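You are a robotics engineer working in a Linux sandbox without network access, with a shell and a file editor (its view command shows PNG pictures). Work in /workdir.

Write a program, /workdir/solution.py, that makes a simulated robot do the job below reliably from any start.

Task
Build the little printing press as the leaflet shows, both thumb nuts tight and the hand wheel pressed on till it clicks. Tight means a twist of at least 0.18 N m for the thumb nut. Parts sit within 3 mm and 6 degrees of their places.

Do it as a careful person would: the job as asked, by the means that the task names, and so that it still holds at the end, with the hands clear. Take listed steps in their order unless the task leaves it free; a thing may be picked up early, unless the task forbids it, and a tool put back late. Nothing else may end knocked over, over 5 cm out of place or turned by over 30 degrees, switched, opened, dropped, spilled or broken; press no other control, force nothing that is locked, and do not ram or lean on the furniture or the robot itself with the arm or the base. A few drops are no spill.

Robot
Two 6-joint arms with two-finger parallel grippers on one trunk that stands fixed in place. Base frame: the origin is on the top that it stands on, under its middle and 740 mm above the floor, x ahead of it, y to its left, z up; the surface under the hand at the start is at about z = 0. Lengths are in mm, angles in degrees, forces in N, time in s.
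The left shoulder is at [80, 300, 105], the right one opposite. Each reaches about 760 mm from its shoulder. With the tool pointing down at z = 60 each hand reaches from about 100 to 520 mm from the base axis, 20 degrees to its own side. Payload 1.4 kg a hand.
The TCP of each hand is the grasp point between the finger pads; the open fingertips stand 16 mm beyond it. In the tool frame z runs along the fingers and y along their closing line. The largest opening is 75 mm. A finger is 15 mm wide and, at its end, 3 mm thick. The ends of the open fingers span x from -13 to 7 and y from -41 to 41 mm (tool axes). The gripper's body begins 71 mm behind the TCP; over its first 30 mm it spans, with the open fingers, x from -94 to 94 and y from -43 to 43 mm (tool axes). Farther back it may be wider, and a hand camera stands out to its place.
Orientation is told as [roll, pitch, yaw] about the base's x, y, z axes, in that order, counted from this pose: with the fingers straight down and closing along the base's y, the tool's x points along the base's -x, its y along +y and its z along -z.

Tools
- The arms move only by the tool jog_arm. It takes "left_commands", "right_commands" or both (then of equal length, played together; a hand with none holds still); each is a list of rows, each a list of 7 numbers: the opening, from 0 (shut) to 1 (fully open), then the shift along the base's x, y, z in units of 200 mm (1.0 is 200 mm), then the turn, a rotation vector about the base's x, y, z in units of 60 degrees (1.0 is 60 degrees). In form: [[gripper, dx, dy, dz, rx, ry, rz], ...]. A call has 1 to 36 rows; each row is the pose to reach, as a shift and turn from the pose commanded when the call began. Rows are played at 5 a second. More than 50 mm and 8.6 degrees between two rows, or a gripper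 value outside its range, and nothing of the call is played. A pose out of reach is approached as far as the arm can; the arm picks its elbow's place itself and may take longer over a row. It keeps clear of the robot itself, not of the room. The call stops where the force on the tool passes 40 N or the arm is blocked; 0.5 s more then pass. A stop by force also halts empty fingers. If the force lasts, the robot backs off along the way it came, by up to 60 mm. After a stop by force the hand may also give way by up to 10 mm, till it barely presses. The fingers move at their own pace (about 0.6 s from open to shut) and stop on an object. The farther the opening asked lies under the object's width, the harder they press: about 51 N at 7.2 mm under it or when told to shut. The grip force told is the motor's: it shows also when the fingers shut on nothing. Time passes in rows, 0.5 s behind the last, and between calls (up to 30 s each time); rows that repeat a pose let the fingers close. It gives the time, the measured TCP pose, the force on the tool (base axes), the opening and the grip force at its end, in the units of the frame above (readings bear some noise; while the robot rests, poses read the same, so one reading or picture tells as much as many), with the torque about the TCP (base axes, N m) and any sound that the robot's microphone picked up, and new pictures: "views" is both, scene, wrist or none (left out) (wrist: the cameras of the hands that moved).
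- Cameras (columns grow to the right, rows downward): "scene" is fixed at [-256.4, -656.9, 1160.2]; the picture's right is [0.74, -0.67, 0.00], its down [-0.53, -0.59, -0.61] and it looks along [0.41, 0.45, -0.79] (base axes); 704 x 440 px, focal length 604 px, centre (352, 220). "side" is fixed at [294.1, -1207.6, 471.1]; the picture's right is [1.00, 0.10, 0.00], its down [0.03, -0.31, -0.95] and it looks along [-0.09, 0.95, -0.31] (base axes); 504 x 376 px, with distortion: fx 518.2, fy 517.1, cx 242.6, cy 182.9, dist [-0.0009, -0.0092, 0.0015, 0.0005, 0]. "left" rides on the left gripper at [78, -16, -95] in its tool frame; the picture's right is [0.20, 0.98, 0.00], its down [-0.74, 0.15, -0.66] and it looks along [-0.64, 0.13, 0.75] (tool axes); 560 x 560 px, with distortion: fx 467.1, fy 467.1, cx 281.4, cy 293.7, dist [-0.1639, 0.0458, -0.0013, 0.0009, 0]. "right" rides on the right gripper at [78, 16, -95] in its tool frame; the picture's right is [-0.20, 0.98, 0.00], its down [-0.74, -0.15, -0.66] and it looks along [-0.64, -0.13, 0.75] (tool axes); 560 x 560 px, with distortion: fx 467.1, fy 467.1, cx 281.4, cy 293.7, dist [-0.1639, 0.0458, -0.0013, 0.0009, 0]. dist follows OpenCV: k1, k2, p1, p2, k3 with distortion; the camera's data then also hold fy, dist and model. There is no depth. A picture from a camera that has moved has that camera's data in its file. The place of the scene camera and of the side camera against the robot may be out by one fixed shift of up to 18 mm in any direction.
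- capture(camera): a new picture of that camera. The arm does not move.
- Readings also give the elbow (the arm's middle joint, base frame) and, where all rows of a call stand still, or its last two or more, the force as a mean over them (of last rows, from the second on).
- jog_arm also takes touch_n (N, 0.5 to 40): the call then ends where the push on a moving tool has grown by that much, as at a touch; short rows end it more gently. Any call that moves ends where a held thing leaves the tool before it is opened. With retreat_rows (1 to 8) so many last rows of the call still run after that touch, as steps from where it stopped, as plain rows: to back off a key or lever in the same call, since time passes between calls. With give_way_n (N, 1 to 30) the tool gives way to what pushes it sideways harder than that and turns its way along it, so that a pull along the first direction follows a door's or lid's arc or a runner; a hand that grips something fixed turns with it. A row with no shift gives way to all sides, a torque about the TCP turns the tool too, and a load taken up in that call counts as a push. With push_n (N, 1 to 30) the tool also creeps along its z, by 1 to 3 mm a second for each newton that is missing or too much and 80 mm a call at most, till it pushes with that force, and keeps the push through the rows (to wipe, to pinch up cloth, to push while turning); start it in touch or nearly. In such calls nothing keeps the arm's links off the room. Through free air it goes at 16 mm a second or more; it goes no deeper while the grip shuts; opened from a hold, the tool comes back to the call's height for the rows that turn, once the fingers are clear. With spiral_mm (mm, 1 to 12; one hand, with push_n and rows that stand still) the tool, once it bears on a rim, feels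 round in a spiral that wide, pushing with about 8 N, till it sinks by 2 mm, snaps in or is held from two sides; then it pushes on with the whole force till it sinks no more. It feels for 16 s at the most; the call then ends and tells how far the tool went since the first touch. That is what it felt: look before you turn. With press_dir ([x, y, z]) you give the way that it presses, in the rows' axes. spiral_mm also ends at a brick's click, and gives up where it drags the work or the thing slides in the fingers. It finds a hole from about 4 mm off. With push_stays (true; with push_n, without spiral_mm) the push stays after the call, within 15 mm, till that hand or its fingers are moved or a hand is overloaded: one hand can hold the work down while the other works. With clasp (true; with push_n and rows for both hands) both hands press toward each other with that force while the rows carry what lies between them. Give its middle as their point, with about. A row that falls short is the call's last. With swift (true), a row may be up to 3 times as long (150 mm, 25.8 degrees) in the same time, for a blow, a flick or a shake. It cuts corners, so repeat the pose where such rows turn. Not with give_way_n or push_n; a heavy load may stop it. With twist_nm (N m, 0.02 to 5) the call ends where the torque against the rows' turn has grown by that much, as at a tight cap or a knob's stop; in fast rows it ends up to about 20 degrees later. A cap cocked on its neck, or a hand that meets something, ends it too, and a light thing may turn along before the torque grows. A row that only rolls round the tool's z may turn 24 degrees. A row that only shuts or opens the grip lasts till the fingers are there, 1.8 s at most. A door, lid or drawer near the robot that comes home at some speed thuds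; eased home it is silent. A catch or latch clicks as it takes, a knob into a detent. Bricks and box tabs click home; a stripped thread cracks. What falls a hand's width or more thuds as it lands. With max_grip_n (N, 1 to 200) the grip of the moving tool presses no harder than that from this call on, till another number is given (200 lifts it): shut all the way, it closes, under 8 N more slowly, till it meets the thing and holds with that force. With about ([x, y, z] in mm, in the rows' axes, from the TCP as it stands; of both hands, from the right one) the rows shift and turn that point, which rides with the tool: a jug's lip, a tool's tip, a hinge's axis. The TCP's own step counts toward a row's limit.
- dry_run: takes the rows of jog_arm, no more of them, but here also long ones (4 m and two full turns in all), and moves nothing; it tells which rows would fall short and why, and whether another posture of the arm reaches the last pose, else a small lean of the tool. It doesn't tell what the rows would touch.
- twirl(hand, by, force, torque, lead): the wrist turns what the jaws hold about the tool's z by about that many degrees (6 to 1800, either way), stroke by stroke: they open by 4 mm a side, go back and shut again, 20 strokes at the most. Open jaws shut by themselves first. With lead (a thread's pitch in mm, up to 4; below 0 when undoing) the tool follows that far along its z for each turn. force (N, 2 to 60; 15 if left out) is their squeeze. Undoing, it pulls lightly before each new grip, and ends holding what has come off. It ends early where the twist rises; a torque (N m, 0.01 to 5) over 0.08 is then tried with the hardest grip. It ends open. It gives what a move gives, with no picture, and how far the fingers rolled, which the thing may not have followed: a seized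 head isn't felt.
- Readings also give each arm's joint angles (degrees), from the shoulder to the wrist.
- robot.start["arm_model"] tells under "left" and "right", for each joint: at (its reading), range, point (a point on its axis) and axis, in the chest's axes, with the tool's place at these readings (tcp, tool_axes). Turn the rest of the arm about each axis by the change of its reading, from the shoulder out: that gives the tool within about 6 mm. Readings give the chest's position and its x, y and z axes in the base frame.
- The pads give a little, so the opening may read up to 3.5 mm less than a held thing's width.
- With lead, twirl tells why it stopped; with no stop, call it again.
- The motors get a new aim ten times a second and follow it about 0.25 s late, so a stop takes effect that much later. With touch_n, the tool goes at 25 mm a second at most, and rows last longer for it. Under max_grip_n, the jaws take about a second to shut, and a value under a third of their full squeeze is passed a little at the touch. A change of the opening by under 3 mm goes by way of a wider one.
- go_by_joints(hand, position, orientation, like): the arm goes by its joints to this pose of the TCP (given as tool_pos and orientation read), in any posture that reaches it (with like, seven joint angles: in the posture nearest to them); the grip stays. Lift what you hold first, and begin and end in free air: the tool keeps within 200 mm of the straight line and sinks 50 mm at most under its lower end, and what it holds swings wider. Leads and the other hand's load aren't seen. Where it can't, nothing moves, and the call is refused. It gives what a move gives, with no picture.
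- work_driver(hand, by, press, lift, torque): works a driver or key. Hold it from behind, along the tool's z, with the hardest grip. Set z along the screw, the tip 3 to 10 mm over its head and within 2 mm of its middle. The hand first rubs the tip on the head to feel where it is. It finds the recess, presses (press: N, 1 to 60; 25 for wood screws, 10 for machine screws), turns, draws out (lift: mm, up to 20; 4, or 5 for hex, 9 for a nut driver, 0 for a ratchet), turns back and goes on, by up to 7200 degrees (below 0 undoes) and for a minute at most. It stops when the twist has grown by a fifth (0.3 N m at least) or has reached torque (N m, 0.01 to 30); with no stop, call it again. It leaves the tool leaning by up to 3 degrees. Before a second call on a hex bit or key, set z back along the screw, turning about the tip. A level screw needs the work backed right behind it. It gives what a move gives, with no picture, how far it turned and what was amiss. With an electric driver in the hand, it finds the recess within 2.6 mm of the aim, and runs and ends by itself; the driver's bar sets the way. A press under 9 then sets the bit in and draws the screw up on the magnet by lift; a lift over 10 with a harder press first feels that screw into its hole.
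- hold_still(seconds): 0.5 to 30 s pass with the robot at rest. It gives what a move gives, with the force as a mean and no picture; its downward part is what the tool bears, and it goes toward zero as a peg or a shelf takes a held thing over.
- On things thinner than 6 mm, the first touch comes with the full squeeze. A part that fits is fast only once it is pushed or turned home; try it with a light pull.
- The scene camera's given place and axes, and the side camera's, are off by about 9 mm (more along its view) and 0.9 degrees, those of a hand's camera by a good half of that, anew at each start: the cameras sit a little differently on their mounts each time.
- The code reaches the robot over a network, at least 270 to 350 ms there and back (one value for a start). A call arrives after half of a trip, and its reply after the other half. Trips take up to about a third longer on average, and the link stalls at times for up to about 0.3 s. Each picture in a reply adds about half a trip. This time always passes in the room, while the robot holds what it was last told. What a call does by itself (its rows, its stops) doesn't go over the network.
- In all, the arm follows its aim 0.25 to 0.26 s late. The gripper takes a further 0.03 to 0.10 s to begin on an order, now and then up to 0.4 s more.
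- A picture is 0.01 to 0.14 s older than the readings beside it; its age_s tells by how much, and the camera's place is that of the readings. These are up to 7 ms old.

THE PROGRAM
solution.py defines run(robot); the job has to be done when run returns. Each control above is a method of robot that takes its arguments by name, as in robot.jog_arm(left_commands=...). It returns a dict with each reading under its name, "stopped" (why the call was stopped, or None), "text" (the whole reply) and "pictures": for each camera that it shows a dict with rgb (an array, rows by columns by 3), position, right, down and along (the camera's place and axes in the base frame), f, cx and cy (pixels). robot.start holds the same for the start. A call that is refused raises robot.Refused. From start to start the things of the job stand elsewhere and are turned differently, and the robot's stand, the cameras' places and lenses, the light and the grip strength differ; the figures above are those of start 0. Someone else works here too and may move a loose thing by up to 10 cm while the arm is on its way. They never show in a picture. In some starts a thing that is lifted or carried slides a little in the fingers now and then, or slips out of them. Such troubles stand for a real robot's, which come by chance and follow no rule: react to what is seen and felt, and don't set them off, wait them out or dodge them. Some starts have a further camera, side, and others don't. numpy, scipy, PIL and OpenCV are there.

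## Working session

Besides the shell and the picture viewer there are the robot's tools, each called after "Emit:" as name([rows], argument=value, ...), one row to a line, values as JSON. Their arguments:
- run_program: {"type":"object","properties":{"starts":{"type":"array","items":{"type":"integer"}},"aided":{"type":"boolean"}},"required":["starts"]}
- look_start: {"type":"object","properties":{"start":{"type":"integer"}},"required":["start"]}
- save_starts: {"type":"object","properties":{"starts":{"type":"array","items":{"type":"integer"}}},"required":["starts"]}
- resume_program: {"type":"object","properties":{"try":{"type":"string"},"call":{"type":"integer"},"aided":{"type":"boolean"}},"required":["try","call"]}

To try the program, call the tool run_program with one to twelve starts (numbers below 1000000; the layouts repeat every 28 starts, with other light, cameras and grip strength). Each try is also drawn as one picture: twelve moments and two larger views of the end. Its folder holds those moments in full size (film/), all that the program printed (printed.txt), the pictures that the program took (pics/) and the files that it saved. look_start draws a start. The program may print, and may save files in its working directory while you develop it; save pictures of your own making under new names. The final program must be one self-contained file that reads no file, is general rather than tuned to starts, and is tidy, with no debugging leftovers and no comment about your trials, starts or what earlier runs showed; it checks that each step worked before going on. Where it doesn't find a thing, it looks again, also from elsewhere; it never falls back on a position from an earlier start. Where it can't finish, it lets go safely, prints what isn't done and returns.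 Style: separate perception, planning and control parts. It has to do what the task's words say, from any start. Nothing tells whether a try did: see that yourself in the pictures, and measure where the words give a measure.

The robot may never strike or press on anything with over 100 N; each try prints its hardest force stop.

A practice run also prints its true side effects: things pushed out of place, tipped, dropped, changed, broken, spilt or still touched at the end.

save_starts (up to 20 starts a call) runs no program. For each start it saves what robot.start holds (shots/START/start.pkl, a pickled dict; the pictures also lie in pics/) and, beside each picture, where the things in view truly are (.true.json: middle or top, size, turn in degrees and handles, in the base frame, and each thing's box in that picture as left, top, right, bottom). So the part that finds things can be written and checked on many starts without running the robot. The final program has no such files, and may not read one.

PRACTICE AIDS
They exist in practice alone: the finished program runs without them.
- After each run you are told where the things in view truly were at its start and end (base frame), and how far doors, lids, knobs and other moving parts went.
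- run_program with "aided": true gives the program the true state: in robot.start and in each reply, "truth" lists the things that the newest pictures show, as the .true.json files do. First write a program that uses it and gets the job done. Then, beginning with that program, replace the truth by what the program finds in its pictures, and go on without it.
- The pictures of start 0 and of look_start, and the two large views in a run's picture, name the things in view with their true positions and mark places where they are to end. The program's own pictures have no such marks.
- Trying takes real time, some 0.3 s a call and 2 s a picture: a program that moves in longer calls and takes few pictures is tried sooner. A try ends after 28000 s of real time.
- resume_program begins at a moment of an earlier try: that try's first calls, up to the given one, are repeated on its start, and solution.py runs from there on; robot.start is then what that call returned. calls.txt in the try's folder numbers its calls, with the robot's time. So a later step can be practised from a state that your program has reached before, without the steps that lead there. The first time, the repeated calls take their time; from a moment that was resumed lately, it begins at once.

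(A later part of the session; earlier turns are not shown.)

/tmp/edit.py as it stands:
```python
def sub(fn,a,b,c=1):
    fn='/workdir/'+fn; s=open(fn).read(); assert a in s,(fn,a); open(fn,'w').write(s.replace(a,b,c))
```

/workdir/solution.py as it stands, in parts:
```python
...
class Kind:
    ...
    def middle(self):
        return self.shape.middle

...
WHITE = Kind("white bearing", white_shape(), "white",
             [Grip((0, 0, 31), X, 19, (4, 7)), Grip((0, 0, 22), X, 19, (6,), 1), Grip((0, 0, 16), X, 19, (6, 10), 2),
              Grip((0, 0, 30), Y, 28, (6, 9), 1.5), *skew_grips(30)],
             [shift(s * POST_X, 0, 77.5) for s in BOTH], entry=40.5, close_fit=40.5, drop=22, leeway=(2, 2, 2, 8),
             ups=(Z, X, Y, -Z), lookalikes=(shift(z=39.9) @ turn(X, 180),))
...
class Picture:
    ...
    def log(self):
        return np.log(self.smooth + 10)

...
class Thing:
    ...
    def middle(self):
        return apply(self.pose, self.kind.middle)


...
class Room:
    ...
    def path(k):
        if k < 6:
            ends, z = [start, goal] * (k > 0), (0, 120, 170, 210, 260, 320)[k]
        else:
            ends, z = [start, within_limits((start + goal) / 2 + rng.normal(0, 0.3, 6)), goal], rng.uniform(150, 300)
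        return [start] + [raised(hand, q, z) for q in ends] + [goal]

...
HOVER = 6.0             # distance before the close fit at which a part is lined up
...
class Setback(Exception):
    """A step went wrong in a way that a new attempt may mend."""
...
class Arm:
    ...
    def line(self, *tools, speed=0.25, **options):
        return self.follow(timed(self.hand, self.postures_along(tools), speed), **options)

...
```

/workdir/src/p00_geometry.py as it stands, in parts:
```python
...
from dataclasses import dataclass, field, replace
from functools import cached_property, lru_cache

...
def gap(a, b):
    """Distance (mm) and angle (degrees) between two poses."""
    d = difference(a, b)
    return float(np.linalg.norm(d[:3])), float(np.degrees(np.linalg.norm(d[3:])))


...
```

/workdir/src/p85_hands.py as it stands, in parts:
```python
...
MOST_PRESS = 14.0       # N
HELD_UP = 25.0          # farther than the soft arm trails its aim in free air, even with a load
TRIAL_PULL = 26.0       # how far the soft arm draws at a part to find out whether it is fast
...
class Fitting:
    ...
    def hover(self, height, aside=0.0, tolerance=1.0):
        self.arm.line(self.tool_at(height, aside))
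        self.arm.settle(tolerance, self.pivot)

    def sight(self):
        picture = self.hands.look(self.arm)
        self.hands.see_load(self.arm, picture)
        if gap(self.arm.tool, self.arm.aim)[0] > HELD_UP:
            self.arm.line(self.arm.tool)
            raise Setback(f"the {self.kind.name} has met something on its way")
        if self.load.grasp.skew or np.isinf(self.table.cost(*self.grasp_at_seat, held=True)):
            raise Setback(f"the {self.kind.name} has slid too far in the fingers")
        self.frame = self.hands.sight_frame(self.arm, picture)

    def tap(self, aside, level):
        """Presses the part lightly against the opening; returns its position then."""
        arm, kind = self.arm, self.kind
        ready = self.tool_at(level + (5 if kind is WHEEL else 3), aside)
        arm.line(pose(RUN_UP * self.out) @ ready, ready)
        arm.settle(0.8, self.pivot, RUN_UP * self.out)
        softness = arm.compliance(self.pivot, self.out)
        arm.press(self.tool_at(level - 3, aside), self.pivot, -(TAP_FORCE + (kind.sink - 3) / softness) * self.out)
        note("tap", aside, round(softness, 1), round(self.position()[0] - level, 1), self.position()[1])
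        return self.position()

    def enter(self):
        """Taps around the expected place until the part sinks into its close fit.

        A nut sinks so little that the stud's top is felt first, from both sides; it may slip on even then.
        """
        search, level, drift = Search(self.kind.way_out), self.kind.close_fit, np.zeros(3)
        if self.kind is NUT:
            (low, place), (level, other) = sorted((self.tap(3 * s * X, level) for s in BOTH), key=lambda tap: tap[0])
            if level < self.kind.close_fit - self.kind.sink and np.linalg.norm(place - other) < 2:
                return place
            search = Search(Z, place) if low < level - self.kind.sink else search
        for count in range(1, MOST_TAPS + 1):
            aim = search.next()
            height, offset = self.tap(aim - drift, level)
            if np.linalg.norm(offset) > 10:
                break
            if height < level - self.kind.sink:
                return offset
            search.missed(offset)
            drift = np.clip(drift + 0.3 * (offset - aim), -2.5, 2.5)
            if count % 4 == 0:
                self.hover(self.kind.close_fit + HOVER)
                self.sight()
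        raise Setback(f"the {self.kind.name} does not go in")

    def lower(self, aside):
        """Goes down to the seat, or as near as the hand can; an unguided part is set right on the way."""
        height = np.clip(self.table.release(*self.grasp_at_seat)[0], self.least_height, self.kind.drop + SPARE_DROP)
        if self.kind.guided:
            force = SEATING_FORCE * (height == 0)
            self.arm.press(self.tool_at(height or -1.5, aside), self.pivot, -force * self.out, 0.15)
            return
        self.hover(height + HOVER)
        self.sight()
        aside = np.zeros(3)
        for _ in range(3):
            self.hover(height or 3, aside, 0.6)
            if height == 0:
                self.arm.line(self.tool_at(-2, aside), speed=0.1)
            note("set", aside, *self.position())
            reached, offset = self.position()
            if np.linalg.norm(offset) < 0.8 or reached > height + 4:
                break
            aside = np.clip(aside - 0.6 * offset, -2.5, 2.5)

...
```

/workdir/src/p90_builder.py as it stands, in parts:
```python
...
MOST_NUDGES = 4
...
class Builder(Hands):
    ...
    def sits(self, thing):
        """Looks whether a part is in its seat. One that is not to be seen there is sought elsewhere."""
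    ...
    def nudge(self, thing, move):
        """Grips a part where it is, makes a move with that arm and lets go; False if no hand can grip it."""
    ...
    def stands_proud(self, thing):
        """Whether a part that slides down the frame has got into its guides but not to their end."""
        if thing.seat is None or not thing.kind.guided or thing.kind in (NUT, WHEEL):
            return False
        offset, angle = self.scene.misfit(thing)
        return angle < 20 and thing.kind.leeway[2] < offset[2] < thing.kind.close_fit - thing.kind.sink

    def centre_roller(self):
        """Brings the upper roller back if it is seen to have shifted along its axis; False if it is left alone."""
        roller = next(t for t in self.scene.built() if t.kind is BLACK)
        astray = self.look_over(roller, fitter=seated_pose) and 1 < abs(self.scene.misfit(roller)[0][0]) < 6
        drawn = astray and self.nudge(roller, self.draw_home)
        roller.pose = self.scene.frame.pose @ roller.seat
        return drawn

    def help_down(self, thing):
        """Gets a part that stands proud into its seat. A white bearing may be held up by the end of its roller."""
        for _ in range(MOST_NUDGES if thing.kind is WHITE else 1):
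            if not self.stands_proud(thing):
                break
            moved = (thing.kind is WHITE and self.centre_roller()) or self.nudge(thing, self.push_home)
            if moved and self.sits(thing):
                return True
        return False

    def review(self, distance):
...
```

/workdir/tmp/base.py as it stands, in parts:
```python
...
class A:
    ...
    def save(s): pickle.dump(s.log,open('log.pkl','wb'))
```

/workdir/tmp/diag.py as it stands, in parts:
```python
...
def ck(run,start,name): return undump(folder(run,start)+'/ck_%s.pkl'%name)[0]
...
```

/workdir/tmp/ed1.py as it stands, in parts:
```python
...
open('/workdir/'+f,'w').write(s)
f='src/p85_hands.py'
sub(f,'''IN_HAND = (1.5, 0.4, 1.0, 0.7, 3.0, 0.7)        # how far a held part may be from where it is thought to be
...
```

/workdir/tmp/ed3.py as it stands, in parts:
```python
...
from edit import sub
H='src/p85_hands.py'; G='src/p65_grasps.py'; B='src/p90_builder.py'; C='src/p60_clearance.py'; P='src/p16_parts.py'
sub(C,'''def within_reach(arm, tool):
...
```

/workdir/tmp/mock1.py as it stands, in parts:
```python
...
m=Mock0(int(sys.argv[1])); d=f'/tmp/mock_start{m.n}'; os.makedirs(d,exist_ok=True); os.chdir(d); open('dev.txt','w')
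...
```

```bash
cd /workdir && export OMP_NUM_THREADS=1 && grep -n "self.sight()" -B2 src/p85_hands.py && python3 - <<'E'
import sys; sys.path.insert(0,'tmp')
from edit import sub
sub('src/p90_builder.py','''        for _ in range(MOST_NUDGES if thing.kind is WHITE else 1):
            if not self.stands_proud(thing):
                break
            moved = (thing.kind is WHITE and self.centre_roller()) or self.nudge(thing, self.push_home)
            if moved and self.sits(thing):
                return True
        return False
''','''        push = partial(self.nudge, thing, self.push_home)
        remedies = [self.centre_roller, push] * 2 if thing.kind is WHITE else [push]
        return any(self.stands_proud(thing) and remedy() and self.sits(thing) for remedy in remedies)
''')
sub('src/p00_geometry.py','cached_property, lru_cache','cached_property, lru_cache, partial')
sub('src/p85_hands.py','''        if gap(self.arm.tool, self.arm.aim)[0] > HELD_UP:
            self.arm.line(self.arm.tool)
            raise Setback(f"the {self.kind.name} has met something on its way")
''','')
sub('src/p85_hands.py','''    def tap(self, aside, level):''','''    def line_up(self, height):
        """Hovers a little short of a distance from the seat, and looks at the part and the frame from there."""
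        self.hover(height + HOVER)
        self.sight()
        if gap(self.arm.tool, self.arm.aim)[0] > HELD_UP:
            raise Setback(f"the {self.kind.name} has met something on its way")

    def tap(self, aside, level):''')
sub('src/p85_hands.py','''                self.hover(self.kind.close_fit + HOVER)
                self.sight()
''','''                self.line_up(self.kind.close_fit)
''')
sub('src/p85_hands.py','''            return
        self.hover(height + HOVER)
        self.sight()
''','''            return
        self.line_up(height)
''')
sub('src/p85_hands.py','''                self.hover(height + HOVER)
                self.sight()
''','''                self.line_up(height)
''')
sub('src/p85_hands.py','HELD_UP = 25.0','HELD_UP = 20.0')
E
python3 build.py x && diff solution.py tmp/solution_042.py; python3 tmp/lint.py | grep -v "UNDEFINED top" | tail; python3 tmp/mock1.py 7 | tail -3
cat > tmp/s8.py <<'E'
from diag import *
b=ck(44,311,'proud'); sc=b.scene; log=[]
white=max((t for t in sc.things if t.kind is WHITE),key=lambda t:t.middle[2])
Builder.look_over=lambda s,t,**k:True
Builder.nudge=lambda s,t,m:log.append((t.kind.name,m.__name__)) or True
Builder.sits=lambda s,t:False
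print(b.help_down(white),log)
E
cd tmp && python3 s8.py; cd ..; cp solution.py tmp/solution_045.py; rm -rf tmp/src_045; cp -r src tmp/src_045
```

```text
312-            if count % 4 == 0:
313-                self.hover(self.kind.close_fit + HOVER)
314:                self.sight()
--
323-            return
324-        self.hover(height + HOVER)
325:        self.sight()
--
376-        arm, kind = self.arm, self.kind
377-        self.hands.go(arm, within_reach(arm, shift(z=APPROACH) @ self.tool_at(kind.entry + HOVER)))
378:        self.sight()
--
381-            for height in sorted({kind.entry, kind.close_fit or kind.entry}, reverse=True):
382-                self.hover(height + HOVER)
383:                self.sight()
13c13
< from functools import cached_property, lru_cache, partial
---
> from functools import cached_property, lru_cache
2709d2708
< HELD_UP = 20.0          # farther than the soft arm trails its aim in free air, even with a load
2845,2850d2843
<     def draw_home(self, arm, frame):
<         """Takes up the weight of a gripped roller and draws it along its axis to the middle of the frame."""
<         offset = self.scene.misfit(arm.load.thing)[0][0]
<         arm.line(shift(z=3) @ arm.aim, speed=0.1)
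<         arm.creep(-np.sign(offset) * frame[:3, 0], abs(offset))
< 
2965,2971d2957
<     def line_up(self, height):
<         """Hovers a little short of a distance from the seat, and looks at the part and the frame from there."""
<         self.hover(height + HOVER)
<         self.sight()
<         if gap(self.arm.tool, self.arm.aim)[0] > HELD_UP:
<             raise Setback(f"the {self.kind.name} has met something on its way")
< 
3003c2989,2990
<                 self.line_up(self.kind.close_fit)
---
>                 self.hover(self.kind.close_fit + HOVER)
>                 self.sight()
3013c3000,3001
<         self.line_up(height)
---
>         self.hover(height + HOVER)
>         self.sight()
3065c3053,3054
<                 self.line_up(height)
---
>                 self.hover(height + HOVER)
>                 self.sight()
3232,3245d3220
<     def centre_roller(self):
<         """Brings the upper roller back if it is seen to have shifted along its axis; False if it is left alone."""
<         roller = next(t for t in self.scene.built() if t.kind is BLACK)
<         astray = self.look_over(roller, fitter=seated_pose) and 1 < abs(self.scene.misfit(roller)[0][0]) < 6
<         drawn = astray and self.nudge(roller, self.draw_home)
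<         roller.pose = self.scene.frame.pose @ roller.seat
<         return drawn
< 
<     def help_down(self, thing):
<         """Gets a part that stands proud into its seat. A white bearing may be held up by the end of its roller."""
<         push = partial(self.nudge, thing, self.push_home)
<         remedies = [self.centre_roller, push] * 2 if thing.kind is WHITE else [push]
<         return any(self.stands_proud(thing) and remedy() and self.sits(thing) for remedy in remedies)
< 
3260c3235,3237
<             if not (self.sits(thing) or self.help_down(thing)):
---
>             if self.sits(thing):
>                 return
>             if not (self.stands_proud(thing) and self.nudge(thing, self.push_home) and self.sits(thing)):
unused top ['run']
twice []
unused attrs set()
unused local standing_pose {'_scene'}
3316 lines; long: []
[569 34/34s] PRINT The press is built.
False [('black roller', 'draw_home'), ('white bearing', 'push_home'), ('white bearing', 'push_home')]
```

Emit:
run_program(starts=[339,337,341,343,346,349,351,354,357,363], aided=false)

```text
start 339: the program ran to its end; ended at 2622 s after 1053 calls; force stops 0; side effects: none; picture: runs/045_start339/film.png
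truly, at the start (base frame, mm): press frame middle [300.0, 125.0, 73.0], turned 142.0 degrees; brass lower bearing middle [145.0, 283.0, 16.0], turned 102.0 degrees; white upper bearing middle [174.0, 71.0, 26.0], turned 89.0 degrees; brass lower bearing middle [448.0, 120.0, 18.0], turned 101.0 degrees; white upper bearing middle [322.0, -244.0, 26.0], turned -102.0 degrees; steel roller middle [231.0, 293.0, 22.0], turned -177.0 degrees; black rubber roller middle [253.0, -116.0, 22.0], turned -177.0 degrees; press bed middle [370.0, 495.0, 24.0], turned 140.0 degrees; red felt pad middle [377.0, 356.0, 16.0], turned -87.0 degrees; teal top bridge middle [437.0, -232.0, 18.0], turned -87.0 degrees; thumb nut middle [397.0, -105.0, 14.0], turned -10.0 degrees; thumb nut middle [218.0, -225.0, 14.0], turned -134.0 degrees; red hand wheel middle [316.0, -284.0, 33.0], turned 3.0 degrees; grey work board middle [430.0, 104.0, 7.0], turned -87.0 degrees; leaflet middle [588.0, 112.0, 139.0], turned -87.0 degrees; yellow t-shirt middle [351.0, -689.0, 33.0]
truly, at the end (base frame, mm): press frame middle [301.0, 125.0, 73.0], turned 142.0 degrees; brass lower bearing middle [265.0, 153.0, 42.0], turned -37.0 degrees; white upper bearing middle [265.0, 153.0, 103.0], turned 142.0 degrees; brass lower bearing middle [338.0, 97.0, 42.0], turned 142.0 degrees; white upper bearing middle [337.0, 97.0, 103.0], turned -38.0 degrees; steel roller middle [303.0, 124.0, 47.0], turned -128.0 degrees; black rubber roller middle [292.0, 131.0, 89.0], turned 52.0 degrees; press bed middle [302.0, 125.0, 74.0], turned 142.0 degrees; red felt pad middle [300.0, 126.0, 71.0], turned -38.0 degrees; teal top bridge middle [302.0, 125.0, 128.0], turned 142.0 degrees; thumb nut middle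 [278.0, 169.0, 140.0], turned -6.0 degrees; thumb nut middle [325.0, 80.0, 140.0], turned -163.0 degrees; red hand wheel middle [241.0, 171.0, 89.0], turned -127.0 degrees; yellow t-shirt middle [351.0, -689.0, 33.0]; grey work board middle [430.0, 104.0, 7.0], turned -87.0 degrees
Setback with the hand wheel: the right arm has no clear way.
Setback with the hand wheel: the hand wheel does not click.
Setback with the hand wheel: the hand wheel does not click.
Setback with the hand wheel: the left arm has no clear way.
The press is built.

start 337: the program ran to its end; ended at 2024 s after 771 calls; force stops 0; side effects: none; picture: runs/045_start337/film.png
truly, at the start (base frame, mm): press frame middle [211.0, 137.0, 73.0], turned 179.0 degrees; brass lower bearing middle [334.0, 54.0, 18.0], turned 138.0 degrees; white upper bearing middle [224.0, -132.0, 26.0], turned -158.0 degrees; brass lower bearing middle [483.0, 34.0, 18.0], turned -68.0 degrees; white upper bearing middle [550.0, -228.0, 26.0], turned 146.0 degrees; steel roller middle [266.0, 316.0, 22.0], turned -179.0 degrees; black rubber roller middle [277.0, -94.0, 22.0], turned -179.0 degrees; press bed middle [355.0, 529.0, 23.0], turned -143.0 degrees; red felt pad middle [413.0, 374.0, 16.0], turned -89.0 degrees; teal top bridge middle [458.0, -215.0, 18.0], turned -89.0 degrees; thumb nut middle [401.0, 157.0, 14.0], turned -176.0 degrees; red hand wheel middle [335.0, -264.0, 33.0], turned 1.0 degrees; grey work board middle [459.0, 121.0, 7.0], turned -89.0 degrees; yellow t-shirt middle [351.0, -539.0, 33.0]; leaflet middle [618.0, 125.0, 139.0], turned -89.0 degrees
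truly, at the end (base frame, mm): press frame middle [211.0, 138.0, 73.0], turned 179.0 degrees; brass lower bearing middle [165.0, 139.0, 41.0], turned 179.0 degrees; white upper bearing middle [165.0, 139.0, 103.0], turned 179.0 degrees; white upper bearing middle [257.0, 137.0, 103.0], turned 179.0 degrees; steel roller middle [211.0, 138.0, 47.0], turned 89.0 degrees; black rubber roller middle [201.0, 138.0, 89.0], turned 88.0 degrees; press bed middle [211.0, 138.0, 74.0], turned 179.0 degrees; red felt pad middle [210.0, 138.0, 71.0], turned 179.0 degrees; teal top bridge middle [210.0, 137.0, 128.0], turned 179.0 degrees; thumb nut middle [166.0, 160.0, 140.0], turned -147.0 degrees; thumb nut middle [257.0, 116.0, 140.0], turned 60.0 degrees; red hand wheel middle [137.0, 140.0, 89.0], turned -91.0 degrees; yellow t-shirt middle [351.0, -539.0, 33.0]; grey work board middle [459.0, 121.0, 7.0], turned -89.0 degrees
Setback with the thumb nut: the thumb nut does not get tight.
The press is built.

start 341: the program ran to its end; ended at 2680 s after 1084 calls; force stops 0; side effects: none; picture: runs/045_start341/film.png
truly, at the start (base frame, mm): press frame middle [404.0, 198.0, 73.0], turned 97.0 degrees; brass lower bearing middle [271.0, 86.0, 18.0], turned -30.0 degrees; white upper bearing middle [128.0, -7.0, 14.0], turned 100.0 degrees; brass lower bearing middle [144.0, 217.0, 14.0], turned 111.0 degrees; white upper bearing middle [192.0, 140.0, 26.0], turned 6.0 degrees; steel roller middle [240.0, 387.0, 22.0], turned -179.0 degrees; black rubber roller middle [245.0, -23.0, 22.0], turned -179.0 degrees; press bed middle [377.0, 572.0, 23.0], turned -130.0 degrees; red felt pad middle [388.0, 443.0, 16.0], turned -89.0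 degrees; teal top bridge middle [424.0, -146.0, 18.0], turned -89.0 degrees; thumb nut middle [200.0, 211.0, 14.0], turned -31.0 degrees; thumb nut middle [394.0, 301.0, 14.0], turned -12.0 degrees; red hand wheel middle [301.0, -194.0, 33.0], turned 1.0 degrees; grey work board middle [431.0, 189.0, 7.0], turned -89.0 degrees; leaflet middle [589.0, 191.0, 139.0], turned -89.0 degrees; yellow t-shirt middle [351.0, -589.0, 33.0]
truly, at the end (base frame, mm): press frame middle [404.0, 197.0, 73.0], turned 96.0 degrees; brass lower bearing middle [399.0, 243.0, 42.0], turned -84.0 degrees; white upper bearing middle [408.0, 152.0, 103.0], turned -84.0 degrees; brass lower bearing middle [408.0, 152.0, 42.0], turned -84.0 degrees; white upper bearing middle [398.0, 243.0, 103.0], turned 96.0 degrees; steel roller middle [403.0, 198.0, 47.0], turned 6.0 degrees; black rubber roller middle [402.0, 208.0, 89.0], turned 6.0 degrees; press bed middle [404.0, 197.0, 74.0], turned 96.0 degrees; red felt pad middle [404.0, 198.0, 71.0], turned -84.0 degrees; teal top bridge middle [403.0, 198.0, 128.0], turned -84.0 degrees; thumb nut middle [388.0, 149.0, 140.0], turned -10.0 degrees; thumb nut middle [419.0, 245.0, 140.0], turned 41.0 degrees; red hand wheel middle [394.0, 272.0, 89.0], turned -173.0 degrees; yellow t-shirt middle [351.0, -589.0, 33.0]; grey work board middle [431.0, 188.0, 7.0], turned -89.0 degrees; leaflet middle [589.0, 190.0, 139.0], turned -89.0 degrees
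The press is built.

start 343: the program ran to its end; ended at 2124 s after 823 calls; force stops 0; side effects: none; picture: runs/045_start343/film.png
truly, at the start (base frame, mm): press frame middle [320.0, 105.0, 73.0], turned 12.0 degrees; brass lower bearing middle [496.0, 245.0, 18.0], turned -23.0 degrees; white upper bearing middle [316.0, -242.0, 26.0], turned 11.0 degrees; brass lower bearing middle [406.0, 295.0, 18.0], turned 138.0 degrees; white upper bearing middle [137.0, 110.0, 20.0], turned -9.0 degrees; steel roller middle [285.0, 298.0, 22.0], turned -180.0 degrees; black rubber roller middle [285.0, -112.0, 22.0], turned 180.0 degrees; press bed middle [398.0, 519.0, 22.0], turned 66.0 degrees; red felt pad middle [433.0, 353.0, 16.0], turned -90.0 degrees; teal top bridge middle [463.0, -237.0, 18.0], turned -90.0 degrees; thumb nut middle [454.0, -347.0, 14.0], turned 153.0 degrees; thumb nut middle [359.0, -201.0, 14.0], turned -52.0 degrees; red hand wheel middle [339.0, -283.0, 33.0], turned 0.0 degrees; grey work board middle [473.0, 98.0, 7.0], turned -90.0 degrees; leaflet middle [632.0, 98.0, 139.0], turned -90.0 degrees; yellow t-shirt middle [351.0, -639.0, 33.0]
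truly, at the end (base frame, mm): press frame middle [320.0, 104.0, 73.0], turned 12.0 degrees; brass lower bearing middle [365.0, 114.0, 42.0], turned -168.0 degrees; white upper bearing middle [275.0, 95.0, 103.0], turned 12.0 degrees; white upper bearing middle [365.0, 114.0, 103.0], turned 12.0 degrees; steel roller middle [321.0, 105.0, 47.0], turned -78.0 degrees; black rubber roller middle [330.0, 107.0, 89.0], turned -79.0 degrees; press bed middle [320.0, 106.0, 74.0], turned 12.0 degrees; red felt pad middle [319.0, 106.0, 71.0], turned -168.0 degrees; teal top bridge middle [319.0, 103.0, 128.0], turned -168.0 degrees; thumb nut middle [270.0, 116.0, 140.0], turned -155.0 degrees; thumb nut middle [369.0, 93.0, 140.0], turned -72.0 degrees; red hand wheel middle [393.0, 120.0, 89.0], turned 102.0 degrees; yellow t-shirt middle [351.0, -639.0, 33.0]; grey work board middle [473.0, 98.0, 7.0], turned -90.0 degrees
The press is built.

start 346: the program ran to its end; ended at 2517 s after 1059 calls; force stops 0; side effects: none; picture: runs/045_start346/film.png
truly, at the start (base frame, mm): press frame middle [307.0, 89.0, 73.0], turned 153.0 degrees; brass lower bearing middle [459.0, 9.0, 18.0], turned 56.0 degrees; white upper bearing middle [422.0, -131.0, 26.0], turned 6.0 degrees; brass lower bearing middle [446.0, 214.0, 18.0], turned 40.0 degrees; white upper bearing middle [223.0, -334.0, 26.0], turned -5.0 degrees; steel roller middle [237.0, 258.0, 22.0], turned -177.0 degrees; black rubber roller middle [256.0, -151.0, 22.0], turned -177.0 degrees; press bed middle [328.0, 495.0, 21.0], turned 43.0 degrees; red felt pad middle [382.0, 320.0, 16.0], turned -87.0 degrees; teal top bridge middle [440.0, -268.0, 18.0], turned -87.0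 degrees; thumb nut middle [361.0, -54.0, 14.0], turned -117.0 degrees; thumb nut middle [537.0, -246.0, 14.0], turned 175.0 degrees; red hand wheel middle [318.0, -320.0, 33.0], turned 3.0 degrees; grey work board middle [434.0, 67.0, 7.0], turned -87.0 degrees; leaflet middle [593.0, 75.0, 139.0], turned -87.0 degrees; yellow t-shirt middle [351.0, -639.0, 33.0]
truly, at the end (base frame, mm): press frame middle [307.0, 90.0, 73.0], turned 153.0 degrees; brass lower bearing middle [267.0, 111.0, 42.0], turned 153.0 degrees; white upper bearing middle [348.0, 69.0, 103.0], turned -27.0 degrees; brass lower bearing middle [348.0, 69.0, 42.0], turned -27.0 degrees; white upper bearing middle [266.0, 111.0, 103.0], turned 153.0 degrees; steel roller middle [307.0, 90.0, 47.0], turned -117.0 degrees; black rubber roller middle [298.0, 94.0, 89.0], turned 62.0 degrees; press bed middle [307.0, 91.0, 74.0], turned -27.0 degrees; red felt pad middle [306.0, 91.0, 71.0], turned 152.0 degrees; teal top bridge middle [307.0, 91.0, 128.0], turned -27.0 degrees; thumb nut middle [276.0, 130.0, 140.0], turned -43.0 degrees; thumb nut middle [339.0, 50.0, 140.0], turned -138.0 degrees; red hand wheel middle [240.0, 124.0, 89.0], turned 58.0 degrees; yellow t-shirt middle [351.0, -639.0, 33.0]; grey work board middle [434.0, 67.0, 7.0], turned -87.0 degrees
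The press is built.

start 349: the program ran to its end; ended at 1971 s after 750 calls; force stops 0; side effects: none; picture: runs/045_start349/film.png
truly, at the start (base frame, mm): press frame middle [189.0, 179.0, 73.0], turned 76.0 degrees; brass lower bearing middle [187.0, 368.0, 18.0], turned -26.0 degrees; white upper bearing middle [482.0, 223.0, 26.0], turned -168.0 degrees; brass lower bearing middle [374.0, 120.0, 18.0], turned -127.0 degrees; white upper bearing middle [197.0, -41.0, 26.0], turned 75.0 degrees; steel roller middle [262.0, 374.0, 22.0], turned -179.0 degrees; black rubber roller middle [268.0, -36.0, 22.0], turned -179.0 degrees; press bed middle [283.0, 566.0, 24.0], turned -50.0 degrees; red felt pad middle [409.0, 431.0, 16.0], turned -89.0 degrees; teal top bridge middle [448.0, -158.0, 18.0], turned -89.0 degrees; thumb nut middle [320.0, -97.0, 14.0], turned 12.0 degrees; thumb nut middle [326.0, 216.0, 14.0], turned -144.0 degrees; red hand wheel middle [324.0, -207.0, 33.0], turned 1.0 degrees; grey work board middle [453.0, 177.0, 7.0], turned -89.0 degrees; leaflet middle [611.0, 179.0, 139.0], turned -89.0 degrees; yellow t-shirt middle [351.0, -589.0, 33.0]
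truly, at the end (base frame, mm): press frame middle [189.0, 180.0, 73.0], turned 76.0 degrees; brass lower bearing middle [178.0, 136.0, 41.0], turned 76.0 degrees; white upper bearing middle [200.0, 225.0, 103.0], turned -104.0 degrees; brass lower bearing middle [200.0, 224.0, 41.0], turned -104.0 degrees; white upper bearing middle [177.0, 135.0, 103.0], turned 76.0 degrees; steel roller middle [189.0, 180.0, 47.0], turned -14.0 degrees; black rubber roller middle [191.0, 191.0, 89.0], turned -15.0 degrees; press bed middle [190.0, 180.0, 74.0], turned 76.0 degrees; red felt pad middle [188.0, 181.0, 71.0], turned -105.0 degrees; teal top bridge middle [190.0, 180.0, 128.0], turned -104.0 degrees; thumb nut middle [221.0, 219.0, 140.0], turned 39.0 degrees; thumb nut middle [157.0, 141.0, 140.0], turned -150.0 degrees; red hand wheel middle [207.0, 254.0, 89.0], turned 166.0 degrees; yellow t-shirt middle [351.0, -589.0, 33.0]; grey work board middle [453.0, 177.0, 7.0], turned -89.0 degrees; leaflet middle [612.0, 179.0, 139.0], turned -89.0 degrees
Setback with the brass bearing: the brass bearing is no longer where it was.
The press is built.

start 351: the program ran to its end; ended at 2234 s after 914 calls; force stops 0; side effects: none; picture: runs/045_start351/film.png
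truly, at the start (base frame, mm): press frame middle [404.0, 189.0, 73.0], turned 77.0 degrees; brass lower bearing middle [205.0, 389.0, 18.0], turned -97.0 degrees; white upper bearing middle [447.0, 34.0, 26.0], turned 146.0 degrees; brass lower bearing middle [222.0, 288.0, 18.0], turned -71.0 degrees; white upper bearing middle [273.0, 305.0, 26.0], turned -22.0 degrees; steel roller middle [272.0, 398.0, 22.0], turned 180.0 degrees; black rubber roller middle [272.0, -12.0, 22.0], turned 180.0 degrees; press bed middle [458.0, 610.0, 23.0], turned 13.0 degrees; red felt pad middle [420.0, 453.0, 16.0], turned -90.0 degrees; teal top bridge middle [450.0, -137.0, 18.0], turned -90.0 degrees; thumb nut middle [360.0, -99.0, 14.0], turned 12.0 degrees; thumb nut middle [516.0, -171.0, 14.0], turned -103.0 degrees; red hand wheel middle [326.0, -184.0, 33.0], turned 0.0 degrees; yellow t-shirt middle [351.0, -539.0, 33.0]; grey work board middle [460.0, 198.0, 7.0], turned -90.0 degrees
truly, at the end (base frame, mm): press frame middle [405.0, 189.0, 73.0], turned 76.0 degrees; brass lower bearing middle [394.0, 144.0, 42.0], turned -104.0 degrees; white upper bearing middle [394.0, 144.0, 103.0], turned -104.0 degrees; brass lower bearing middle [416.0, 233.0, 42.0], turned -104.0 degrees; white upper bearing middle [416.0, 233.0, 103.0], turned -104.0 degrees; steel roller middle [405.0, 188.0, 47.0], turned -14.0 degrees; black rubber roller middle [408.0, 198.0, 89.0], turned -14.0 degrees; press bed middle [405.0, 190.0, 74.0], turned -104.0 degrees; red felt pad middle [405.0, 190.0, 71.0], turned -104.0 degrees; teal top bridge middle [405.0, 189.0, 128.0], turned 76.0 degrees; thumb nut middle [373.0, 149.0, 140.0], turned 11.0 degrees; thumb nut middle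 [436.0, 229.0, 140.0], turned -21.0 degrees; red hand wheel middle [423.0, 261.0, 89.0], turned -14.0 degrees; yellow t-shirt middle [351.0, -539.0, 33.0]; grey work board middle [460.0, 198.0, 7.0], turned -90.0 degrees; leaflet middle [619.0, 198.0, 139.0], turned -90.0 degrees
The press is built.

start 354: the program ran to its end; ended at 2402 s after 950 calls; force stops 0; side effects: none; picture: runs/045_start354/film.png
truly, at the start (base frame, mm): press frame middle [351.0, 56.0, 73.0], turned -92.0 degrees; brass lower bearing middle [219.0, 51.0, 18.0], turned 82.0 degrees; white upper bearing middle [459.0, 22.0, 26.0], turned -156.0 degrees; brass lower bearing middle [469.0, 70.0, 18.0], turned 156.0 degrees; white upper bearing middle [210.0, -192.0, 26.0], turned -49.0 degrees; steel roller middle [281.0, 259.0, 22.0], turned 178.0 degrees; black rubber roller middle [264.0, -150.0, 22.0], turned 178.0 degrees; press bed middle [313.0, 420.0, 24.0], turned 129.0 degrees; red felt pad middle [431.0, 308.0, 16.0], turned -92.0 degrees; teal top bridge middle [437.0, -282.0, 18.0], turned -92.0 degrees; thumb nut middle [238.0, 158.0, 14.0], turned 33.0 degrees; thumb nut middle [447.0, -64.0, 14.0], turned -48.0 degrees; red hand wheel middle [311.0, -324.0, 33.0], turned -2.0 degrees; grey work board middle [461.0, 52.0, 7.0], turned -92.0 degrees; leaflet middle [619.0, 46.0, 139.0], turned -92.0 degrees; yellow t-shirt middle [351.0, -689.0, 33.0]
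truly, at the end (base frame, mm): press frame middle [351.0, 56.0, 73.0], turned -93.0 degrees; brass lower bearing middle [349.0, 9.0, 42.0], turned 87.0 degrees; white upper bearing middle [348.0, 9.0, 103.0], turned 87.0 degrees; brass lower bearing middle [353.0, 101.0, 42.0], turned -93.0 degrees; white upper bearing middle [353.0, 101.0, 103.0], turned 87.0 degrees; steel roller middle [351.0, 56.0, 47.0], turned 177.0 degrees; black rubber roller middle [350.0, 44.0, 89.0], turned 176.0 degrees; press bed middle [352.0, 55.0, 74.0], turned 87.0 degrees; red felt pad middle [352.0, 55.0, 71.0], turned -93.0 degrees; teal top bridge middle [351.0, 56.0, 128.0], turned -93.0 degrees; thumb nut middle [374.0, 101.0, 140.0], turned 89.0 degrees; thumb nut middle [328.0, 11.0, 140.0], turned -34.0 degrees; red hand wheel middle [346.0, -20.0, 89.0], turned -3.0 degrees; yellow t-shirt middle [351.0, -689.0, 33.0]
The press is built.

start 357: the program ran to its end; ended at 1865 s after 729 calls; force stops 0; side effects: none; picture: runs/045_start357/film.png
truly, at the start (base frame, mm): press frame middle [224.0, 163.0, 73.0], turned -41.0 degrees; brass lower bearing middle [475.0, 81.0, 18.0], turned -175.0 degrees; white upper bearing middle [436.0, 240.0, 26.0], turned -78.0 degrees; brass lower bearing middle [453.0, 304.0, 18.0], turned 149.0 degrees; white upper bearing middle [520.0, -83.0, 26.0], turned 129.0 degrees; steel roller middle [241.0, 369.0, 22.0], turned -176.0 degrees; black rubber roller middle [270.0, -40.0, 22.0], turned -176.0 degrees; press bed middle [358.0, 582.0, 25.0], turned 98.0 degrees; red felt pad middle [385.0, 434.0, 16.0], turned -86.0 degrees; teal top bridge middle [457.0, -152.0, 18.0], turned -86.0 degrees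; thumb nut middle [219.0, -33.0, 14.0], turned -118.0 degrees; thumb nut middle [291.0, -148.0, 14.0], turned -141.0 degrees; red hand wheel middle [336.0, -207.0, 33.0], turned 4.0 degrees; grey work board middle [443.0, 183.0, 7.0], turned -86.0 degrees; yellow t-shirt middle [351.0, -489.0, 33.0]; leaflet middle [601.0, 194.0, 139.0], turned -86.0 degrees
truly, at the end (base frame, mm): press frame middle [224.0, 163.0, 73.0], turned -42.0 degrees; brass lower bearing middle [190.0, 194.0, 41.0], turned -42.0 degrees; white upper bearing middle [259.0, 132.0, 103.0], turned -42.0 degrees; brass lower bearing middle [258.0, 133.0, 42.0], turned -43.0 degrees; white upper bearing middle [190.0, 193.0, 103.0], turned 138.0 degrees; steel roller middle [224.0, 163.0, 47.0], turned -132.0 degrees; black rubber roller middle [232.0, 155.0, 89.0], turned -132.0 degrees; press bed middle [224.0, 164.0, 74.0], turned -42.0 degrees; red felt pad middle [224.0, 163.0, 71.0], turned -42.0 degrees; teal top bridge middle [224.0, 164.0, 128.0], turned -42.0 degrees; thumb nut middle [245.0, 117.0, 140.0], turned -179.0 degrees; thumb nut middle [204.0, 210.0, 140.0], turned 176.0 degrees; red hand wheel middle [280.0, 113.0, 89.0], turned 49.0 degrees; yellow t-shirt middle [351.0, -489.0, 33.0]; grey work board middle [443.0, 183.0, 7.0], turned -86.0 degrees; leaflet middle [601.0, 194.0, 139.0], turned -86.0 degrees
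The press is built.

start 363: the program ran to its end; ended at 2571 s after 1042 calls; force stops 0; side effects: none; picture: runs/045_start363/film.png
truly, at the start (base frame, mm): press frame middle [359.0, 134.0, 73.0], turned 91.0 degrees; brass lower bearing middle [201.0, 423.0, 18.0], turned 121.0 degrees; white upper bearing middle [314.0, -256.0, 26.0], turned 56.0 degrees; brass lower bearing middle [336.0, 16.0, 18.0], turned 55.0 degrees; white upper bearing middle [513.0, -83.0, 26.0], turned -125.0 degrees; steel roller middle [269.0, 379.0, 22.0], turned 177.0 degrees; black rubber roller middle [250.0, -30.0, 22.0], turned 177.0 degrees; press bed middle [405.0, 615.0, 20.0], turned -168.0 degrees; red felt pad middle [420.0, 428.0, 16.0], turned -93.0 degrees; teal top bridge middle [422.0, -163.0, 18.0], turned -93.0 degrees; thumb nut middle [181.0, 55.0, 14.0], turned 102.0 degrees; red hand wheel middle [296.0, -204.0, 33.0], turned -3.0 degrees; grey work board middle [448.0, 171.0, 7.0], turned -93.0 degrees; leaflet middle [606.0, 164.0, 139.0], turned -93.0 degrees; yellow t-shirt middle [351.0, -589.0, 33.0]
truly, at the end (base frame, mm): press frame middle [359.0, 134.0, 73.0], turned 91.0 degrees; white upper bearing middle [359.0, 88.0, 103.0], turned 91.0 degrees; brass lower bearing middle [359.0, 180.0, 42.0], turned 90.0 degrees; white upper bearing middle [358.0, 181.0, 103.0], turned -89.0 degrees; steel roller middle [359.0, 134.0, 47.0], turned 0.0 degrees; black rubber roller middle [358.0, 146.0, 89.0], turned 0.0 degrees; press bed middle [360.0, 135.0, 74.0], turned 91.0 degrees; red felt pad middle [359.0, 135.0, 71.0], turned -88.0 degrees; teal top bridge middle [359.0, 134.0, 128.0], turned 91.0 degrees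; thumb nut middle [380.0, 180.0, 140.0], turned 80.0 degrees; thumb nut middle [339.0, 88.0, 140.0], turned 130.0 degrees; red hand wheel middle [358.0, 210.0, 89.0], turned -179.0 degrees; yellow t-shirt middle [351.0, -589.0, 33.0]; grey work board middle [448.0, 171.0, 7.0], turned -93.0 degrees; leaflet middle [606.0, 164.0, 139.0], turned -93.0 degrees
Setback with the bed: the left arm stopped: stopped in row 9 (left hand): the held thing left the tool; the commanded pose is now the measured one.
Setback with the bridge: the right arm stopped: stopped in row 9 (right hand): the held thing left the tool; the commanded pose is now the measured one.
Setback with the bridge: the fingers have met something on their way.
Setback with the bridge: the left arm stopped: stopped in row 1 (left hand): the held thing left the tool; the commanded pose is now the measured one.
The press is built.
```

```bash
cd /workdir; cat > tmp/s9.py <<'E'
import numpy as np
H=dict(B=[(46,0,42),(-46,0,42)],W=[(46,0,103),(-46,0,103)],S=[(0,0,47)],K=[(10,0,89)],E=[(0,0,74)],P=[(0,0,71)],T=[(0,0,128)],N=[(46,-21,140),(-46,21,140)],R=[(75,0,89)])
D={339:"301 125 142;B 265 153 42 -37;W 265 153 103 142;B 338 97 42 142;W 337 97 103 -38;S 303 124 47 -128;K 292 131 89 52;E 302 125 74 142;P 300 126 71 -38;T 302 125 128 142;N 278 169 140 0;N 325 80 140 0;R 241 171 89 -127",
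337:"211 138 179;B 165 139 41 179;W 165 139 103 179;W 257 137 103 179;S 211 138 47 89;K 201 138 89 88;E 211 138 74 179;P 210 138 71 179;T 210 137 128 179;N 166 160 140 0;N 257 116 140 0;R 137 140 89 -91",
341:"404 197 96;B 399 243 42 -84;W 408 152 103 -84;B 408 152 42 -84;W 398 243 103 96;S 403 198 47 6;K 402 208 89 6;E 404 197 74 96;P 404 198 71 -84;T 403 198 128 -84;N 388 149 140 0;N 419 245 140 0;R 394 272 89 -173",
343:"320 104 12;B 365 114 42 -168;W 275 95 103 12;W 365 114 103 12;S 321 105 47 -78;K 330 107 89 -79;E 320 106 74 12;P 319 106 71 -168;T 319 103 128 -168;N 270 116 140 0;N 369 93 140 0;R 393 120 89 102",
346:"307 90 153;B 267 111 42 153;W 348 69 103 -27;B 348 69 42 -27;W 266 111 103 153;S 307 90 47 -117;K 298 94 89 62;E 307 91 74 -27;P 306 91 71 152;T 307 91 128 -27;N 276 130 140 0;N 339 50 140 0;R 240 124 89 58",
349:"189 180 76;B 178 136 41 76;W 200 225 103 -104;B 200 224 41 -104;W 177 135 103 76;S 189 180 47 -14;K 191 191 89 -15;E 190 180 74 76;P 188 181 71 -105;T 190 180 128 -104;N 221 219 140 0;N 157 141 140 0;R 207 254 89 166",
351:"405 189 76;B 394 144 42 -104;W 394 144 103 -104;B 416 233 42 -104;W 416 233 103 -104;S 405 188 47 -14;K 408 198 89 -14;E 405 190 74 -104;P 405 190 71 -104;T 405 189 128 76;N 373 149 140 0;N 436 229 140 0;R 423 261 89 -14",
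354:"351 56 -93;B 349 9 42 87;W 348 9 103 87;B 353 101 42 -93;W 353 101 103 87;S 351 56 47 177;K 350 44 89 176;E 352 55 74 87;P 352 55 71 -93;T 351 56 128 -93;N 374 101 140 0;N 328 11 140 0;R 346 -20 89 -3",
357:"224 163 -42;B 190 194 41 -42;W 259 132 103 -42;B 258 133 42 -43;W 190 193 103 138;S 224 163 47 -132;K 232 155 89 -132;E 224 164 74 -42;P 224 163 71 -42;T 224 164 128 -42;N 245 117 140 0;N 204 210 140 0;R 280 113 89 49",
363:"359 134 91;W 359 88 103 91;B 359 180 42 90;W 358 181 103 -89;S 359 134 47 0;K 358 146 89 0;E 360 135 74 91;P 359 135 71 -88;T 359 134 128 91;N 380 180 140 0;N 339 88 140 0;R 358 210 89 -179"}
for s,t in D.items():
    f,*ps=t.split(';'); x,y,a=map(float,f.split()); c,n=np.cos(np.radians(a)),np.sin(np.radians(a)); o=[]
    for p in ps:
        k,*v=p.split(); v=list(map(float,v)); l=np.array([c*(v[0]-x)+n*(v[1]-y),-n*(v[0]-x)+c*(v[1]-y),v[2]])
        o.append((min(np.linalg.norm(l-h) for h in H[k]),0 if k=='N' else abs((v[3]-a+45)%90-45),k))
    print(s,len(ps),'worst mm %.1f %s'%max((d,k) for d,_,k in o),'worst deg %.0f %s'%max((g,k) for _,g,k in o))
E
python3 tmp/s9.py; python3 - <<'E'
from PIL import Image,ImageDraw
import glob,os
W=Image.new('RGB',(1600,1200))
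for i,(s,k) in enumerate([(339,-1),(339,-4),(337,-1),(337,-4),(346,-1),(346,-3),(346,-5),(346,-6),(363,-1),(363,-4),(343,-1),(343,-4)]):
    p=sorted(glob.glob(f'/workdir/runs/045_start{s}/pics/*.png'),key=lambda n:int(os.path.basename(n).split('_')[0]))[k]
    m=Image.open(p).convert('RGB').rotate(180).resize((400,400)); ImageDraw.Draw(m).text((4,4),f'{s} {os.path.basename(p)}',fill='yellow'); W.paste(m,(400*(i%4),400*(i//4)))
W.save('/workdir/tmp/b.png')
E
```

```text
339 12 worst mm 2.2 S worst deg 1 R
337 11 worst mm 1.4 T worst deg 1 K
341 12 worst mm 2.2 R worst deg 1 R
343 11 worst mm 2.2 P worst deg 1 K
346 12 worst mm 1.4 P worst deg 5 R
349 12 worst mm 1.4 P worst deg 1 P
351 12 worst mm 1.0 S worst deg 0 W
354 12 worst mm 2.1 K worst deg 1 K
357 12 worst mm 1.4 K worst deg 1 R
363 11 worst mm 2.2 K worst deg 1 S
```

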